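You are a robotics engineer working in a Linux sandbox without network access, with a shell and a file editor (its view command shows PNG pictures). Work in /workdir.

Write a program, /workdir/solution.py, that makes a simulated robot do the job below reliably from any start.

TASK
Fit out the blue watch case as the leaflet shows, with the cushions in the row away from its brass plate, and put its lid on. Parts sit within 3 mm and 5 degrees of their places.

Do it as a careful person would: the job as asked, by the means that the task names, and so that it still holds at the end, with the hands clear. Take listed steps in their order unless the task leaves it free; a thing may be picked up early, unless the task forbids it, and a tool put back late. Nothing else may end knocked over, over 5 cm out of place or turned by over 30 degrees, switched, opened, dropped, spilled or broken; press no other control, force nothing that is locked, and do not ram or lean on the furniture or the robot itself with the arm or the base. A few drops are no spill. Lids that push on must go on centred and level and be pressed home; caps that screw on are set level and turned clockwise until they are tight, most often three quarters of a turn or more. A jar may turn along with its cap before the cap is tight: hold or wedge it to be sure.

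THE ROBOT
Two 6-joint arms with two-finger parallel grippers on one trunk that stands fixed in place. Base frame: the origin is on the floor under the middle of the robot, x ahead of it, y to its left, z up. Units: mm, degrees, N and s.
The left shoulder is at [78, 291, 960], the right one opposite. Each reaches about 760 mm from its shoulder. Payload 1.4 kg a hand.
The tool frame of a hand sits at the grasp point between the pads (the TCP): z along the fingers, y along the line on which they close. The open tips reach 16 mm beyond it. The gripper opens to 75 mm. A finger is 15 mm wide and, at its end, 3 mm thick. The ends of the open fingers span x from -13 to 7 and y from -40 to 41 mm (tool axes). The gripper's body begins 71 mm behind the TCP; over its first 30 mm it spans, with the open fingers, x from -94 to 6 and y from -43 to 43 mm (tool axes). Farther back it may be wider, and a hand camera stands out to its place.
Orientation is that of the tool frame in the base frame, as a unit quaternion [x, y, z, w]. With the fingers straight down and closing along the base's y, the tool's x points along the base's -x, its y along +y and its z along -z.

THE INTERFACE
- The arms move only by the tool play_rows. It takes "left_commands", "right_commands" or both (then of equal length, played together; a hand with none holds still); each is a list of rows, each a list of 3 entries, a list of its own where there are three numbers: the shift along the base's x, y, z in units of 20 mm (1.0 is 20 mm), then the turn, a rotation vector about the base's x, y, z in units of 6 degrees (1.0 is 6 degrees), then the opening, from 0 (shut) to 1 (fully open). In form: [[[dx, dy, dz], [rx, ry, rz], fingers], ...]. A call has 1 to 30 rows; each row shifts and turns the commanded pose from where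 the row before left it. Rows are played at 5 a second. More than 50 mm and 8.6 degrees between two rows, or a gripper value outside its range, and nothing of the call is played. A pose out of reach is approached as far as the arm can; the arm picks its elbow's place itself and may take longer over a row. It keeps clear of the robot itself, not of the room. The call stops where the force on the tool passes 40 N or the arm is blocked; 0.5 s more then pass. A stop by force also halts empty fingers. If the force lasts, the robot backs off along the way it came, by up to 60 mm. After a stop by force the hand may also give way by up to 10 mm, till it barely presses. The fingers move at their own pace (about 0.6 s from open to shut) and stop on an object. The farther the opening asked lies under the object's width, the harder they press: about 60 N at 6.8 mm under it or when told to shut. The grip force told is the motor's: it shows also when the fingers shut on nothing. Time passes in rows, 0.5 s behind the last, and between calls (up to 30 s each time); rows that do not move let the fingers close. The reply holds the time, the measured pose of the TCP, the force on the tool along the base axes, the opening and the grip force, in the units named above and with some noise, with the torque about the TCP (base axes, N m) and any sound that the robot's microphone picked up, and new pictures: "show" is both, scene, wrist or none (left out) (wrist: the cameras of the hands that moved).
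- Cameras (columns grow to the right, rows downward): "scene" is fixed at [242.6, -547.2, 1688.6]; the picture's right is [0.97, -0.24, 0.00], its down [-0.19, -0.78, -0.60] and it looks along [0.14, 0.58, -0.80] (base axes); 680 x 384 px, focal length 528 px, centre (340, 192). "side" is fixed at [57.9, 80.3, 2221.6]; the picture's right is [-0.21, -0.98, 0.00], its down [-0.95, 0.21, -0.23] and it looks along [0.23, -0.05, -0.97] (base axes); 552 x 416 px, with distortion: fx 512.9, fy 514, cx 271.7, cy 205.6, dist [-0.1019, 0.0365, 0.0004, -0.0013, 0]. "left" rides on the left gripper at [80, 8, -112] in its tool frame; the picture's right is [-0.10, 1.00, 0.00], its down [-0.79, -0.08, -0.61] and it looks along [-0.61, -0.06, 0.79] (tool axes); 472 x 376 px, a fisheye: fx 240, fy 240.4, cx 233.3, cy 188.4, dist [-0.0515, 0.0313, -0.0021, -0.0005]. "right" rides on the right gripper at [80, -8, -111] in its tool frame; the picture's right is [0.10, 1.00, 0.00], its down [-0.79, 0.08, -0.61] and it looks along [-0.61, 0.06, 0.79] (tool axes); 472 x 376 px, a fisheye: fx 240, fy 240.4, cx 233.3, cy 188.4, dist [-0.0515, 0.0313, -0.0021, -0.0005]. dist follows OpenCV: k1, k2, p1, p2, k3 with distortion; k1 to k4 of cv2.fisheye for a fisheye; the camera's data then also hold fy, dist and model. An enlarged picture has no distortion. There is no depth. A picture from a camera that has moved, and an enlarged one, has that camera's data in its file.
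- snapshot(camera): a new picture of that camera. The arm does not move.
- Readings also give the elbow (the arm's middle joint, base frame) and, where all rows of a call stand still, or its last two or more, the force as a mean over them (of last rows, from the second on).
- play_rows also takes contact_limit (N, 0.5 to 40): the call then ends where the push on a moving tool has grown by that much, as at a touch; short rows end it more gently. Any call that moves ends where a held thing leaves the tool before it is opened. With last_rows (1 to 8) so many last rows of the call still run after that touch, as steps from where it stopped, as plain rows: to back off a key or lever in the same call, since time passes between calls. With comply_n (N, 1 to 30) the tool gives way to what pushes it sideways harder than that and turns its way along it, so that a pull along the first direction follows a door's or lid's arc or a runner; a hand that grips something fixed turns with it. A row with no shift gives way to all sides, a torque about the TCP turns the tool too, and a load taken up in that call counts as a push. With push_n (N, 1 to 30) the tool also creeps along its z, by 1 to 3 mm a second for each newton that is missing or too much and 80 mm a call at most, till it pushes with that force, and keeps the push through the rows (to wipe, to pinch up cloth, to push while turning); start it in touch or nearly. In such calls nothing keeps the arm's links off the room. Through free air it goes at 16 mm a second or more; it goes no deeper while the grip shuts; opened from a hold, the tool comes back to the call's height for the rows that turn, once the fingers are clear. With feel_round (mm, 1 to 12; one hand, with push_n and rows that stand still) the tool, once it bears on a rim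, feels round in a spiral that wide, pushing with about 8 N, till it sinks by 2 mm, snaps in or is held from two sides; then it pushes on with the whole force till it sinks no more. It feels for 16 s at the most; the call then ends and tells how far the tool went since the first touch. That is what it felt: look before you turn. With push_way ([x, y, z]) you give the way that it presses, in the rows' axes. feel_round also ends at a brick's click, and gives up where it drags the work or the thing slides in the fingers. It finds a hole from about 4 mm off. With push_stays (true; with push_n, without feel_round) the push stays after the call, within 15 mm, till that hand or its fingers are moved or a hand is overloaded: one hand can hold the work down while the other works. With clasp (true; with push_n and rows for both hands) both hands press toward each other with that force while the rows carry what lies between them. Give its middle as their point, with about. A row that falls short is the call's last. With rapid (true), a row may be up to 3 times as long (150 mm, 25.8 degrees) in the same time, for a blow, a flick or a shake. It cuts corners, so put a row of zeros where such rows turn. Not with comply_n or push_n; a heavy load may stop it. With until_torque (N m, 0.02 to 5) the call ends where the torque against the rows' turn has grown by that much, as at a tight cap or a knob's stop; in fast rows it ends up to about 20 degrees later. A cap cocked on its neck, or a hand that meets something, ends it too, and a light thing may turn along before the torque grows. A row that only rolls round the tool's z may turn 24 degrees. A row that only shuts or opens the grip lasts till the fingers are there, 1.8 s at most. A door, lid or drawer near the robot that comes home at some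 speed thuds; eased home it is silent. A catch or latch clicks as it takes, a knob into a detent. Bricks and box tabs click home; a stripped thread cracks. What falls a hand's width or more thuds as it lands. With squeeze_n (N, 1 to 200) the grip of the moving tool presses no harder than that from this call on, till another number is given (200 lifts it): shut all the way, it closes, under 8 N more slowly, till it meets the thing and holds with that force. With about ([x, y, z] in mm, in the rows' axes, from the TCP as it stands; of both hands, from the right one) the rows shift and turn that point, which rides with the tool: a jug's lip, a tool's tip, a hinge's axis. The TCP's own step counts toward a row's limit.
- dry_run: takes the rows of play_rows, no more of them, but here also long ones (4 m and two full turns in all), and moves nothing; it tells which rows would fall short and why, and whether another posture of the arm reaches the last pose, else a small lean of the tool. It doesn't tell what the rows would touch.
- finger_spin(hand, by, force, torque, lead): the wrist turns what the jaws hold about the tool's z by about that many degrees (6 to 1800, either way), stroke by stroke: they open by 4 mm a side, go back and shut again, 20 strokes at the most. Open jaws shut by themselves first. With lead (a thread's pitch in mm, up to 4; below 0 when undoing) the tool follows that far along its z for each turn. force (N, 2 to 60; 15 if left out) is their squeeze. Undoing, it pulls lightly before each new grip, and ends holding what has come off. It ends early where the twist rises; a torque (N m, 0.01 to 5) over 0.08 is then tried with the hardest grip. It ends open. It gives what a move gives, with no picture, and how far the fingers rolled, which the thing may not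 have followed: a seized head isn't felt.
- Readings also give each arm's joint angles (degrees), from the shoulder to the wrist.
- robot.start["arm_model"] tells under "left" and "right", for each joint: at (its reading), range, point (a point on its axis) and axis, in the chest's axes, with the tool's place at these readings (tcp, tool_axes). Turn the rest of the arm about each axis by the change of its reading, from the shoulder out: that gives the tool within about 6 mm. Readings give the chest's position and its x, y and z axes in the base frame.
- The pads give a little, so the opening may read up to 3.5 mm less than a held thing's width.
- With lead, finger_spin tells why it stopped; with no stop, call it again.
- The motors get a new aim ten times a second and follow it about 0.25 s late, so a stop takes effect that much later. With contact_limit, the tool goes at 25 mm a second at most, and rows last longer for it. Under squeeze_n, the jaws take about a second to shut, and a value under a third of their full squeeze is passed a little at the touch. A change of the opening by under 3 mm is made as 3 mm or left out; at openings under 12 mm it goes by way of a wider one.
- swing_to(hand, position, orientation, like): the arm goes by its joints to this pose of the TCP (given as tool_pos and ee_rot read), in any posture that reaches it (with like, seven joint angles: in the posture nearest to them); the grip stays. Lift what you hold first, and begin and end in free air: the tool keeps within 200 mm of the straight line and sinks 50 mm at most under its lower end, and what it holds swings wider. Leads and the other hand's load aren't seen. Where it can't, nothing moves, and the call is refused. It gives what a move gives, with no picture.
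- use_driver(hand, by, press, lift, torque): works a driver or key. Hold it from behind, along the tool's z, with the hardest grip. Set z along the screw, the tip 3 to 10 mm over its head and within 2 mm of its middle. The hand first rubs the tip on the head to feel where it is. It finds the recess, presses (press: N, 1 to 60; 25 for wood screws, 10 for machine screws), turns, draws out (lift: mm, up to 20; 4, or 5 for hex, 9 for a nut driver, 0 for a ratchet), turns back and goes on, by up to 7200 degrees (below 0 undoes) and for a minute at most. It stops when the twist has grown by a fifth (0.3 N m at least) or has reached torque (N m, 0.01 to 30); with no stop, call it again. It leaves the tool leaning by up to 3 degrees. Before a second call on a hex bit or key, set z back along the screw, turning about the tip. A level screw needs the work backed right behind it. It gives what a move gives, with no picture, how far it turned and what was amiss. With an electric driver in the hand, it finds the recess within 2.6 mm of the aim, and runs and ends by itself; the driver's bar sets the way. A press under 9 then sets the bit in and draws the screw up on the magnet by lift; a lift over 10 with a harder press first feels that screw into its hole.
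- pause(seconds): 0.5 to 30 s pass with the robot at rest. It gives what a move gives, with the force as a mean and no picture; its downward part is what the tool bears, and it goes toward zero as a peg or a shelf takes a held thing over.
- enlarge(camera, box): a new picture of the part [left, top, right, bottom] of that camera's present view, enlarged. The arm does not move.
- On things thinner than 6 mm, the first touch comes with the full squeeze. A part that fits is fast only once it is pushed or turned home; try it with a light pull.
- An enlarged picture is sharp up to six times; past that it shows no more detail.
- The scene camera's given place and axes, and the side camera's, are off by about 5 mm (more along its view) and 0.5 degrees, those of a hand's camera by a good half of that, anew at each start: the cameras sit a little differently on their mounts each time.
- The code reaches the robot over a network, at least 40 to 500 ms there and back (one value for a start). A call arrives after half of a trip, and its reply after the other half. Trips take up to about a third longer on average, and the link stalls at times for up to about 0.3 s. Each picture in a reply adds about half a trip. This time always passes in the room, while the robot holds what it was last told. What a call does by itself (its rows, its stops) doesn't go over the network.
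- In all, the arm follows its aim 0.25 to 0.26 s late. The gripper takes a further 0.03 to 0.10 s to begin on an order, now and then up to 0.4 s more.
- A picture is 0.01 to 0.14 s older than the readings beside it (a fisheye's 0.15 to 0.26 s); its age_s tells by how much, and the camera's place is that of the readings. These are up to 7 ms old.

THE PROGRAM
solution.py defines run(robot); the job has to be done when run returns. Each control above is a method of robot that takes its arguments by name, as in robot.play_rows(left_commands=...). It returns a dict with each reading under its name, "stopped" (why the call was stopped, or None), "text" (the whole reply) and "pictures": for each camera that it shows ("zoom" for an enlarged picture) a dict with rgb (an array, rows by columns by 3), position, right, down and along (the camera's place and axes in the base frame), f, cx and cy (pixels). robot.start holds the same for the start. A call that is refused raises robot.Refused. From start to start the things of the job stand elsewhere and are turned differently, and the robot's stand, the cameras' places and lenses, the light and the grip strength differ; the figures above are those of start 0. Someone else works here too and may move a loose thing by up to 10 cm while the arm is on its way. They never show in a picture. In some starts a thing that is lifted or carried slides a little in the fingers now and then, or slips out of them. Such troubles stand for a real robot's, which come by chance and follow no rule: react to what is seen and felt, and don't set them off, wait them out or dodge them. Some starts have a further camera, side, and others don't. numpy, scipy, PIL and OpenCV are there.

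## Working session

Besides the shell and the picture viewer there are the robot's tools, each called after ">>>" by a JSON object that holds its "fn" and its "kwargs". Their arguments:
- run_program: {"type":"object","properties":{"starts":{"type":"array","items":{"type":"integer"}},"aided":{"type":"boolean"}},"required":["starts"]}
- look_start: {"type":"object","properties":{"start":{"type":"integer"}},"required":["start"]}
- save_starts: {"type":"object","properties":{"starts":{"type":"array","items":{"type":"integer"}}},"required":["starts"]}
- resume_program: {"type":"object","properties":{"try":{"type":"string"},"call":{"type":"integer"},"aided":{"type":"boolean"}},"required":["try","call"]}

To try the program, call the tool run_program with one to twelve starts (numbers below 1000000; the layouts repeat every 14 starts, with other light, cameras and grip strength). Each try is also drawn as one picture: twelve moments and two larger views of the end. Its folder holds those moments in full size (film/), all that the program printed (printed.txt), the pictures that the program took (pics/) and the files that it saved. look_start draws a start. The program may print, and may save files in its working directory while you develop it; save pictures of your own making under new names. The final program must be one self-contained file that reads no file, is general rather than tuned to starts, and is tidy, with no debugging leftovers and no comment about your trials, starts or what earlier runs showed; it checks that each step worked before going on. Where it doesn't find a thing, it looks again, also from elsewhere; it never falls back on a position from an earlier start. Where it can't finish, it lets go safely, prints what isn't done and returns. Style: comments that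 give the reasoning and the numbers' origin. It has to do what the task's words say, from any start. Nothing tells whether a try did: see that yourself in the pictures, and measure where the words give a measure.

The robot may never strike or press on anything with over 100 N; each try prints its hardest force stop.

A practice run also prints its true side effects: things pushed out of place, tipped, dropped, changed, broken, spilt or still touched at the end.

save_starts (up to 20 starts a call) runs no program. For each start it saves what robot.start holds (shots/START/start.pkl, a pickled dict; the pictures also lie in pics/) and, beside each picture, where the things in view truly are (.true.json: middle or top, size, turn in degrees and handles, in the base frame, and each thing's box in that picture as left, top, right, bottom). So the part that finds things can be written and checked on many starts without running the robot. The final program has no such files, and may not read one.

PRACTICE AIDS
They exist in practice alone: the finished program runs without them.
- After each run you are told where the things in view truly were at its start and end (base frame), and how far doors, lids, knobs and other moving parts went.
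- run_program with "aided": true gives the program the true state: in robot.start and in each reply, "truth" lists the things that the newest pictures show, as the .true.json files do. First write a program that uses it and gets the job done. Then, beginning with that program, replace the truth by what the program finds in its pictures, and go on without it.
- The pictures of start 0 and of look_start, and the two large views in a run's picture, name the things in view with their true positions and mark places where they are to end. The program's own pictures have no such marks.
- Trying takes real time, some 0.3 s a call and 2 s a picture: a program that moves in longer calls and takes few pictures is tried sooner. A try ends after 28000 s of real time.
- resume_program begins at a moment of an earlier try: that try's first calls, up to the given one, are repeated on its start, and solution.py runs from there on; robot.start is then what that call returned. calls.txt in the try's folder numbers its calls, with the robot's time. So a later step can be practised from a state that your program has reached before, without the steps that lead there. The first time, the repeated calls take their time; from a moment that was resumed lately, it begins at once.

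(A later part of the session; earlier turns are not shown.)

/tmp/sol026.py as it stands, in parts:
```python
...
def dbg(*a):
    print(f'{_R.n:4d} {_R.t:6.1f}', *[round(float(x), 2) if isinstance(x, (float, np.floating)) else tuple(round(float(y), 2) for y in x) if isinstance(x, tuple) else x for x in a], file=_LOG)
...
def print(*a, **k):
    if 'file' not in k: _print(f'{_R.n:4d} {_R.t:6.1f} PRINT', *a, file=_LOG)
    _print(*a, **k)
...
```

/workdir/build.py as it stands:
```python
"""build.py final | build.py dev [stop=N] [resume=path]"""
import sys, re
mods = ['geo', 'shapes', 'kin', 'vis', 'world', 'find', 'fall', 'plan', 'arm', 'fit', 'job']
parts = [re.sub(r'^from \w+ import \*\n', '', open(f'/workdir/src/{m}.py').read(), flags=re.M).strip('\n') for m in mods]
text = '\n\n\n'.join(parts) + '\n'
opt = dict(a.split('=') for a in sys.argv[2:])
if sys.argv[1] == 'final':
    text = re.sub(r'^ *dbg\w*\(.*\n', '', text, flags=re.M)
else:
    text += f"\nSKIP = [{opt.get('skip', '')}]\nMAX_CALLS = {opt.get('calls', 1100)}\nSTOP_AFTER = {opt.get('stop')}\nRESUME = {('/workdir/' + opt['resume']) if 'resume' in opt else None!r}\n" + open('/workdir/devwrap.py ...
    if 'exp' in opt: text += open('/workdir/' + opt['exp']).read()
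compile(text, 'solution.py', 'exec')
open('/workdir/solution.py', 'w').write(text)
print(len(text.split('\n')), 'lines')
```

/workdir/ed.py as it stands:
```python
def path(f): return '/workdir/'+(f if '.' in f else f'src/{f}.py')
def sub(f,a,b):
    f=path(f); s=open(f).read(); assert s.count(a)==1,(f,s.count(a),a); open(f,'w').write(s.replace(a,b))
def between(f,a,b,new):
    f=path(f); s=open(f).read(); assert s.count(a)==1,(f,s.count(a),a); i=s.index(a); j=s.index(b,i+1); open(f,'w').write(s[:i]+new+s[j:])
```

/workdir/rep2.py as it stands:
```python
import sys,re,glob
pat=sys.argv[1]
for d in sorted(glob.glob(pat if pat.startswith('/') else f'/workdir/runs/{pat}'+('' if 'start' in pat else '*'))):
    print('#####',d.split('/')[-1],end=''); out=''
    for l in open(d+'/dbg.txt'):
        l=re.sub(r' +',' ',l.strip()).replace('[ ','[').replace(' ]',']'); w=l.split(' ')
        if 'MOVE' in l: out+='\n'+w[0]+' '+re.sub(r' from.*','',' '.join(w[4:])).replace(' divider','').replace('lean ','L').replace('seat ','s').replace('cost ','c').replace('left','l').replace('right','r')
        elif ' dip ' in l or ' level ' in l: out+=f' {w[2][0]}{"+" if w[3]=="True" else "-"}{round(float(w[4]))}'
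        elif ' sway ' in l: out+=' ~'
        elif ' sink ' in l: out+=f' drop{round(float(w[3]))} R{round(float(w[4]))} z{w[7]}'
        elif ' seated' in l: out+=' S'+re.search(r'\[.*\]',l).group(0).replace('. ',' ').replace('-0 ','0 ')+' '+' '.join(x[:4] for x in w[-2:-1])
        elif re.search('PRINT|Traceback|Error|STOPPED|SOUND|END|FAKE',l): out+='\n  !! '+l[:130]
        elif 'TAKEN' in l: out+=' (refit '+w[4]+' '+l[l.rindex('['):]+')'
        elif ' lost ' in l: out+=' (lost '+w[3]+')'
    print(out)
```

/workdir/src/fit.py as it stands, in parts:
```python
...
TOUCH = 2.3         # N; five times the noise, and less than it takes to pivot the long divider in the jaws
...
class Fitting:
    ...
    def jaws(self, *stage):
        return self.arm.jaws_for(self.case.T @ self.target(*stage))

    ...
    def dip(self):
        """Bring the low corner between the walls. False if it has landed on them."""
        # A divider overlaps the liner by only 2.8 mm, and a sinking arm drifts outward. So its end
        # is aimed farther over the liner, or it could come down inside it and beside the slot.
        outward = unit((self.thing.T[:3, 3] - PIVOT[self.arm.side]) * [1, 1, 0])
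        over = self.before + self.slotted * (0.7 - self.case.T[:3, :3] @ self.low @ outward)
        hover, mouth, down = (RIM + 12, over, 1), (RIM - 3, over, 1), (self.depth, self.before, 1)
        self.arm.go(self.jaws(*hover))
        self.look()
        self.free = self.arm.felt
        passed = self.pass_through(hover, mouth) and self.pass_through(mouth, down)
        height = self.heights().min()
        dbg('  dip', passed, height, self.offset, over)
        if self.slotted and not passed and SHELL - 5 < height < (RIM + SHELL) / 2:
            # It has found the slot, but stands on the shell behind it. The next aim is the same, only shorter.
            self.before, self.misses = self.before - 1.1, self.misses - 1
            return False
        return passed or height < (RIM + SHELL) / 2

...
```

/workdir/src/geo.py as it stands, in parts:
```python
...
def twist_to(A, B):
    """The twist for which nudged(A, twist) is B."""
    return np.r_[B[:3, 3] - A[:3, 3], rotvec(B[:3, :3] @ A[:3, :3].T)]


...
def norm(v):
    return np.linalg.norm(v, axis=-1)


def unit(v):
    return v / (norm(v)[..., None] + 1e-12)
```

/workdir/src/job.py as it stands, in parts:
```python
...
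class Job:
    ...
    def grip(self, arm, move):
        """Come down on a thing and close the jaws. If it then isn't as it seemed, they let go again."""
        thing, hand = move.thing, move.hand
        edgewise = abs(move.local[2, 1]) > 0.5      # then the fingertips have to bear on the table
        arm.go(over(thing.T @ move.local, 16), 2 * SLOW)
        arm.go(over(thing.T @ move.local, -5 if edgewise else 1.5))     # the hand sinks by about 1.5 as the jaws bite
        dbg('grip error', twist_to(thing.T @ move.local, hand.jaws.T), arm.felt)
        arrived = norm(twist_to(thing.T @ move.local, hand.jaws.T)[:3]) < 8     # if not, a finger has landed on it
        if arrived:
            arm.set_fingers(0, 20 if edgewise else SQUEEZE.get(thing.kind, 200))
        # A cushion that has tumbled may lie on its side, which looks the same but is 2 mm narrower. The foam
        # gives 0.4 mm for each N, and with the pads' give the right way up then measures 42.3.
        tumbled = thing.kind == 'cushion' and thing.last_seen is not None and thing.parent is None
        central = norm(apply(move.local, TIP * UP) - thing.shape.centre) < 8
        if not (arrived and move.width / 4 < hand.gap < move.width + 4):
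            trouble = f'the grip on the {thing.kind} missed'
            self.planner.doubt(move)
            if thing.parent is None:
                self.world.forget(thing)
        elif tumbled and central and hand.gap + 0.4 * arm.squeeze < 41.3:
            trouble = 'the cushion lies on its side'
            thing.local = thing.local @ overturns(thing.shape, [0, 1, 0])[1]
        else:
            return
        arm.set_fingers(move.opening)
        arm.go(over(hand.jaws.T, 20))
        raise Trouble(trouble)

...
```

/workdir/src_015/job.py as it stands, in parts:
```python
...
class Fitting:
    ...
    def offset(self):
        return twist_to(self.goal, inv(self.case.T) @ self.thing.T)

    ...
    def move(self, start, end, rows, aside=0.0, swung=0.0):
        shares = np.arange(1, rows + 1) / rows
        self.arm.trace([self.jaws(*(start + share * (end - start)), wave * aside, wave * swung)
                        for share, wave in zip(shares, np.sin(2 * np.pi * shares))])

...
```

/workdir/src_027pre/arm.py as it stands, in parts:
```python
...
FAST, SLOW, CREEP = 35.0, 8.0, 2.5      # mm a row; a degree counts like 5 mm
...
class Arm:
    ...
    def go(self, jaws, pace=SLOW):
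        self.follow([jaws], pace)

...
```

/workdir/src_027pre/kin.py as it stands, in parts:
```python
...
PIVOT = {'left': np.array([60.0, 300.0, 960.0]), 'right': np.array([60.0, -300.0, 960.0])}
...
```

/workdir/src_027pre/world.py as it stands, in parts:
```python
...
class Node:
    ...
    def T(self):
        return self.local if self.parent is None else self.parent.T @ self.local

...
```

```bash
cd /workdir; cat > /tmp/e.py <<'E'
from ed import *
sub('fit','''        # A divider overlaps the liner by only 2.8 mm, and a sinking arm drifts outward. So its end
        # is aimed farther over the liner, or it could come down inside it and beside the slot.
        outward = unit((self.thing.T[:3, 3] - PIVOT[self.arm.side]) * [1, 1, 0])
        over = self.before + self.slotted * (0.7 - self.case.T[:3, :3] @ self.low @ outward)
''','''        # A sinking arm drifts outward by about 0.9 mm. A divider overlaps the liner by only 2.8, so its
        # end is also aimed farther over that, or it could come down inside it and beside the slot.
        drift = 0.9 * unit((self.thing.T[:3, 3] - PIVOT[self.arm.side]) * [1, 1, 0]) @ self.case.T[:3, :3]
        over = self.before + self.slotted * (0.7 - drift @ self.low)
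        self.offset[0] -= self.slotted * drift @ self.across
''')
E
PYTHONPATH=/workdir python3 /tmp/e.py; python3 build.py dev calls=400 stop=4; timeout 500 python3 fake.py 3 | tail -5; python3 rep2.py /tmp/fake3; cat exp6.py; for s in 201 202 207; do grep -n -B12 -A3 'missed' runs/027_start$s/dbg.txt | grep -v 'checkpoint\|step' | cut -c1-170; done
```

```text
2282 lines
LEFT coffer [403. -50. 740.]
LEFT cushion [ 361. -175.  740.]
LEFT cushion [ 449. -136.  740.]
LEFT cushion [681. -65. 740.]
LEFT cushion [ 705. -177.  740.]
##### fake3
16 case l L10 sNone c-14.76
30 long l L10 s0 c0.05 d+23 l+23 drop0 R4 z-5.
76 short l L28 s1 c0.53 d+23 l+23 drop0 R4 z-5.
121 short l L28 s2 c0.53 d+23 l+23 drop0 R4 z-5.
166 short l L28 s3 c0.53 d+23 l+23 drop0 R4 z-5.
  !! 211 265.9 END wall 40

# ---- experiment: let parts fall part of the way through a carry, to practise the recovery
_follow = Arm.follow
_state = {}
def _dropping_follow(arm, jaws, pace):
    thing = arm.load
    if 'rng' not in _state:
        _state['rng'] = np.random.default_rng(int(abs(_R.start['left_tool_pos'][0] * 10 + _R.start['right_tool_pos'][1] * 1000))); _state['n'] = {}
        _state['at'] = {k: _state['rng'].choice(v) for k, v in DROPS.items()}
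    if thing and pace == FAST and thing.kind in DROPS and not getattr(thing, 'carried', 0):
        thing.carried = 1; n = _state['n'][thing.kind] = _state['n'].get(thing.kind, -1) + 1
        if n == _state['at'][thing.kind]:
            k = int(_state['rng'].integers(1, len(jaws)))
            _follow(arm, jaws[:k + 1], pace); dbg('PRINT dev drop', thing.kind, k, thing.T[:3, 3])
            arm.set_fingers(max(arm.hand.gap + 12, 18)); _R.pause(seconds=1.0); arm.rise(45); arm.set_fingers(0)
            raise Trouble('dev drop')
    _follow(arm, jaws, pace)
Arm.follow = _dropping_follow
222- 351  670.2   held [ 0.2 -0.   0.   0.   0.1 -0. ] (0.66, 52.83) gap 39.2
223- 352  673.0   level True 26.94 [0. 0.] 2.5
229- 357  683.1   sink 7.0 0.47 [ 0.9  0.4  7.4  0.1 -0.2 -0. ]
230- 362  689.2   seated cushion [ 0.3 -1.1  0.1  1.9  0.1  0.1] 0.88 34.26
232- 362  689.2 === MOVE cushion right lean 35 seat None cost 5.12 from [ 663.5 -192.6  739.1] to [495.1 -65.3 740. ] wall 1096
233- 368  705.1 grip error [ 2.8  0.7  9.8 -0.1 -0.6 -0.1] [0.2 0.  0.1]
234: 370  708.4 PRINT Setback: the grip on the cushion missed.
236- 381  724.8 === MOVE cushion right lean 54 seat None cost 5.91 from [666.6 -95.7 738.6] to [494.7 -37.2 740. ] wall 1130
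237- 386  737.0 grip error [ 0.2  1.8  2.6  0.2 -0.2  0.4] [-0.2 -0.   0. ]
315- 496  887.8   sink 8.0 0.61 [0.2 0.4 9.8 0.  0.  0.1]
316- 500  892.3   seated cushion [ 2.4 -0.6 -0.1  2.5  1.1 -0.4] 0.9 37.66
317- 503  897.7   seated cushion [ 2.8  0.5 -0.3  1.9  1.1 -0.5] 1.0 24.71
318- 503  897.7 PRINT The cushion sits badly, and is taken out again.
320- 503  897.7 === MOVE cushion right lean 0 seat 7 cost 5.17 from [ 532.5 -102.8  746.2] to [90. 30.  6.] wall 1407
321- 508  913.3 grip error [ 1.6  0.8  6.8  0.4 -0.3  0.2] [ 0.8 -0.   0. ]
322: 511  921.0 PRINT Setback: the grip on the cushion missed.
324- 515  927.2 === MOVE cushion right lean 20 seat None cost 6.09 from [ 533.5 -103.1  745.9] to [ 471.8 -149.5  740. ] wall 1437
325- 521  940.4 grip error [-0.3  0.3  1.4  0.2 -0.3 -0.1] [-0.4  0.   0.1]
326: 524  949.5 PRINT Setback: the grip on the cushion missed.
328- 527  954.5 === MOVE cushion right lean 10 seat 7 cost 7.09 from [ 533.8 -103.3  746. ] to [90. 30.  6.] wall 1467
329- 532  966.2 grip error [0.5 1.8 4.  0.2 0.  0.4] [-0.1 -0.  -0. ]
```

```bash
cd /workdir; python3 - <<'E'
import glob,re,collections,numpy as np
A=[]
for d in sorted(glob.glob('/workdir/runs/02[4-7]_*')):
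    try: L=open(d+'/dbg.txt').read().split('\n')
    except: continue
    for i,l in enumerate(L):
        if 'MOVE' in l: mv=l.split()[4:]; mv=[x for x in mv if x!='divider'][:4]
        if 'grip error' in l:
            v=[np.array(x.split(),float) for x in re.findall(r'\[([^\]]*)\]',l)]
            A.append(v[0][:3])
            nxt=next((x for x in L[i+1:i+6] if 'in hand' in x or 'missed' in x),'')
            if np.linalg.norm(v[0][:3])>4.5: print(d[14:],l.split()[0],*mv,v[0][:3],v[1],re.sub(' +',' ',nxt[12:])[:70])
A=np.array(A); print(len(A),A.mean(0),A.std(0))
E
```

```text
024_start18 354 cushion right lean 54 [ 3.5  0.4 10.3] [ 0.8 -0.  -0. ] 
024_start19 478 cushion left lean 35 [-1.1 -1.6  4.1] [-0.3  0.   0. ] gap 39.4 44.0 in hand [-0.6 -0.2 0.8 -0. -0.4 -0.5]
024_start19 1289 lid left lean 42 [ 0.9 -0.4  4.9] [-0.2 -0.   0. ] gap 16.0 22 in hand [ 3.5 -3.6 5. -2.9 6. -16.5]
024_start23 208 short right lean 28 [2.2 1.  3.9] [-0.7 -0.1  0. ] gap 3.1 4.0 in hand [ 1.8 0. 0.9 -0.1 0.3 -0.1]
024_start24 316 cushion right lean 20 [1.2 1.3 4.9] [ 0.6 -0.   0. ] gap 39.1 44.0 in hand [ 0.1 0.8 -0.3 -1.5 0. 1.2]
025_start13 40 cushion right lean 10 [2.8 0.9 3.9] [0.8 0.  0. ] gap 40.2 44.0 in hand [ 2.9 0.4 -0.1 -0.7 -0.5 -0.7]
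026_start0 240 short right lean 90 [-0.1 -0.6 -5.7] [ 1.2 -0.   0. ] gap 27.3 27.7 in hand [-2.2 -0.3 -6.7 -0.5 0.2 0.7]
026_start1 65 long right lean 90 [ 1.8  0.2 -5.9] [-0.5 -0.  -0. ] gap 26.2 27.7 in hand [-5.8 -0.1 -7. -1.1 2.6 0.2]
026_start12 189 long left lean 42 [ 5.8 -1.2  8.8] [ 0.6  0.  -0. ] PRINT Setback: the grip on the long divider missed.
026_start12 391 short right lean 35 [1.5 1.5 5.3] [ 0. -0. -0.] gap 3.2 4.0 in hand [ 5.4 0.2 2.6 -0.1 0.6 0.2]
026_start3 30 case left lean 10 [ 0.4 -0.6  4.6] [1.5 0.  0. ] gap 9.9 8.5 in hand [ 3.1 0.9 2.1 -0.2 0.5 -0.2]
026_start5 131 short left lean 90 [-1.6 -0.5 -6.5] [-0.3  0.   0. ] gap 27.4 27.7 in hand [-3.3 0.3 -4.8 1.5 0.1 -0.1]
027_start200 579 roll left lean 20 [ 1.4 -3.2  3.3] [-0.5  0.  -0. ] gap 17.5 18 in hand [ 1.6 0.1 -0.4 -0.2 0.2 0.1]
027_start201 368 cushion right lean 35 [2.8 0.7 9.8] [0.2 0.  0.1] PRINT Setback: the grip on the cushion missed.
027_start202 301 cushion left lean 20 [ 1.3 -0.3  5.5] [ 0.3  0.  -0. ] gap 38.9 44.0 in hand [ 0.4 0.2 2.3 -0.2 0.2 0. ]
027_start202 630 roll left lean 28 [-1.5 -2.1  4.7] [-0.7 -0.   0. ] gap 17.4 18 in hand [-2. 0. 0.1 -0.3 -0.1 -0.4]
027_start204 808 roll right lean 54 [3.1 1.7 5.2] [0.2 0.  0. ] gap 17.5 25 in hand [ 0.5 0.1 0.8 -17.6 -0.1 -12.3]
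027_start205 25 case right lean 28 [-0.4  1.6  4.5] [0.1 0.  0. ] gap 9.8 8.5 in hand [ 2.2 -0.9 -0.2 0.2 0.2 0.3]
027_start206 632 coffer right lean 10 [3.1 1.1 4.4] [-0.6 -0.   0. ] gap 54.1 55.0 in hand [-3. -0. 3.1 0.2 -0.5 0.1]
027_start207 133 short left lean 48 [0.9 1.5 4.6] [ 0.2  0.  -0. ] gap 3.0 4.0 in hand [ 1.5 0.2 1.8 -0.1 -0.2 0.4]
027_start207 508 cushion right lean 0 [1.6 0.8 6.8] [ 0.8 -0.   0. ] PRINT Setback: the grip on the cushion missed.
027_start209 25 case left lean 20 [ 1.7 -0.6  5.6] [-0.5 -0.   0. ] gap 8.4 8.5 in hand [ 4.4 0.1 2.4 -0.2 0.4 0.1]
027_start209 516 roll left lean 35 [ 0.2 -1.1  7. ] [0.4 0.  0. ] gap 16.9 18 in hand [ 3.6 0.3 4. -0.6 0.6 -0.3]
027_start212 316 cushion right lean 42 [2.2 0.8 4.5] [ 0.4  0.  -0. ] gap 40.8 44.0 in hand [ 2.4 -0.2 0.1 0.9 0.5 1. ]
547 [-0.03034735  0.02449726  1.5095064 ] [1.07658835 0.96809406 1.55121617]
```

```bash
cd /workdir; cat > /tmp/e.py <<'E'
from ed import *
sub('job','''        thing, hand = move.thing, move.hand
        edgewise = abs(move.local[2, 1]) > 0.5      # then the fingertips have to bear on the table
        arm.go(over(thing.T @ move.local, 16), 2 * SLOW)
        arm.go(over(thing.T @ move.local, -5 if edgewise else 1.5))     # the hand sinks by about 1.5 as the jaws bite
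        dbg('grip error', twist_to(thing.T @ move.local, hand.jaws.T), arm.felt)
        arrived = norm(twist_to(thing.T @ move.local, hand.jaws.T)[:3]) < 8     # if not, a finger has landed on it
''','''        thing, hand, goal = move.thing, move.hand, move.thing.T @ move.local
        edgewise = abs(move.local[2, 1]) > 0.5      # then the fingertips have to bear on the table
        arm.go(over(goal, 16), 2 * SLOW)
        arm.go(over(goal, -5 if edgewise else 1.5))     # the hand sinks by about 1.5 as the jaws bite
        if hand.jaws.T[2, 3] > goal[2, 3] + 4 and arm.felt[0] < TOUCH:      # only friction has held it back
            dbg('grip short', twist_to(goal, hand.jaws.T), arm.felt)
            arm.go(over(goal, 2))
        dbg('grip error', twist_to(goal, hand.jaws.T), arm.felt)
        arrived = norm(twist_to(goal, hand.jaws.T)[:3]) < 8     # if not, a finger has landed on it
''')
E
PYTHONPATH=/workdir python3 /tmp/e.py; tail -3 exp6a.py; cp exp6.py exp6b.py; cat >> exp6b.py <<'E'
DROPS = {'cushion': [0, 1, 2, 3], 'roll': [0, 1, 2], 'pad': [0, 9], 'coffer': [0, 9], 'lid': [0, 9]}
E
python3 build.py dev calls=1600 exp=exp6b.py
```

```text
    _follow(arm, jaws, pace)
Arm.follow = _dropping_follow
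DROPS = {'long divider': [0], 'short divider': [0, 1, 2]}
2304 lines
```

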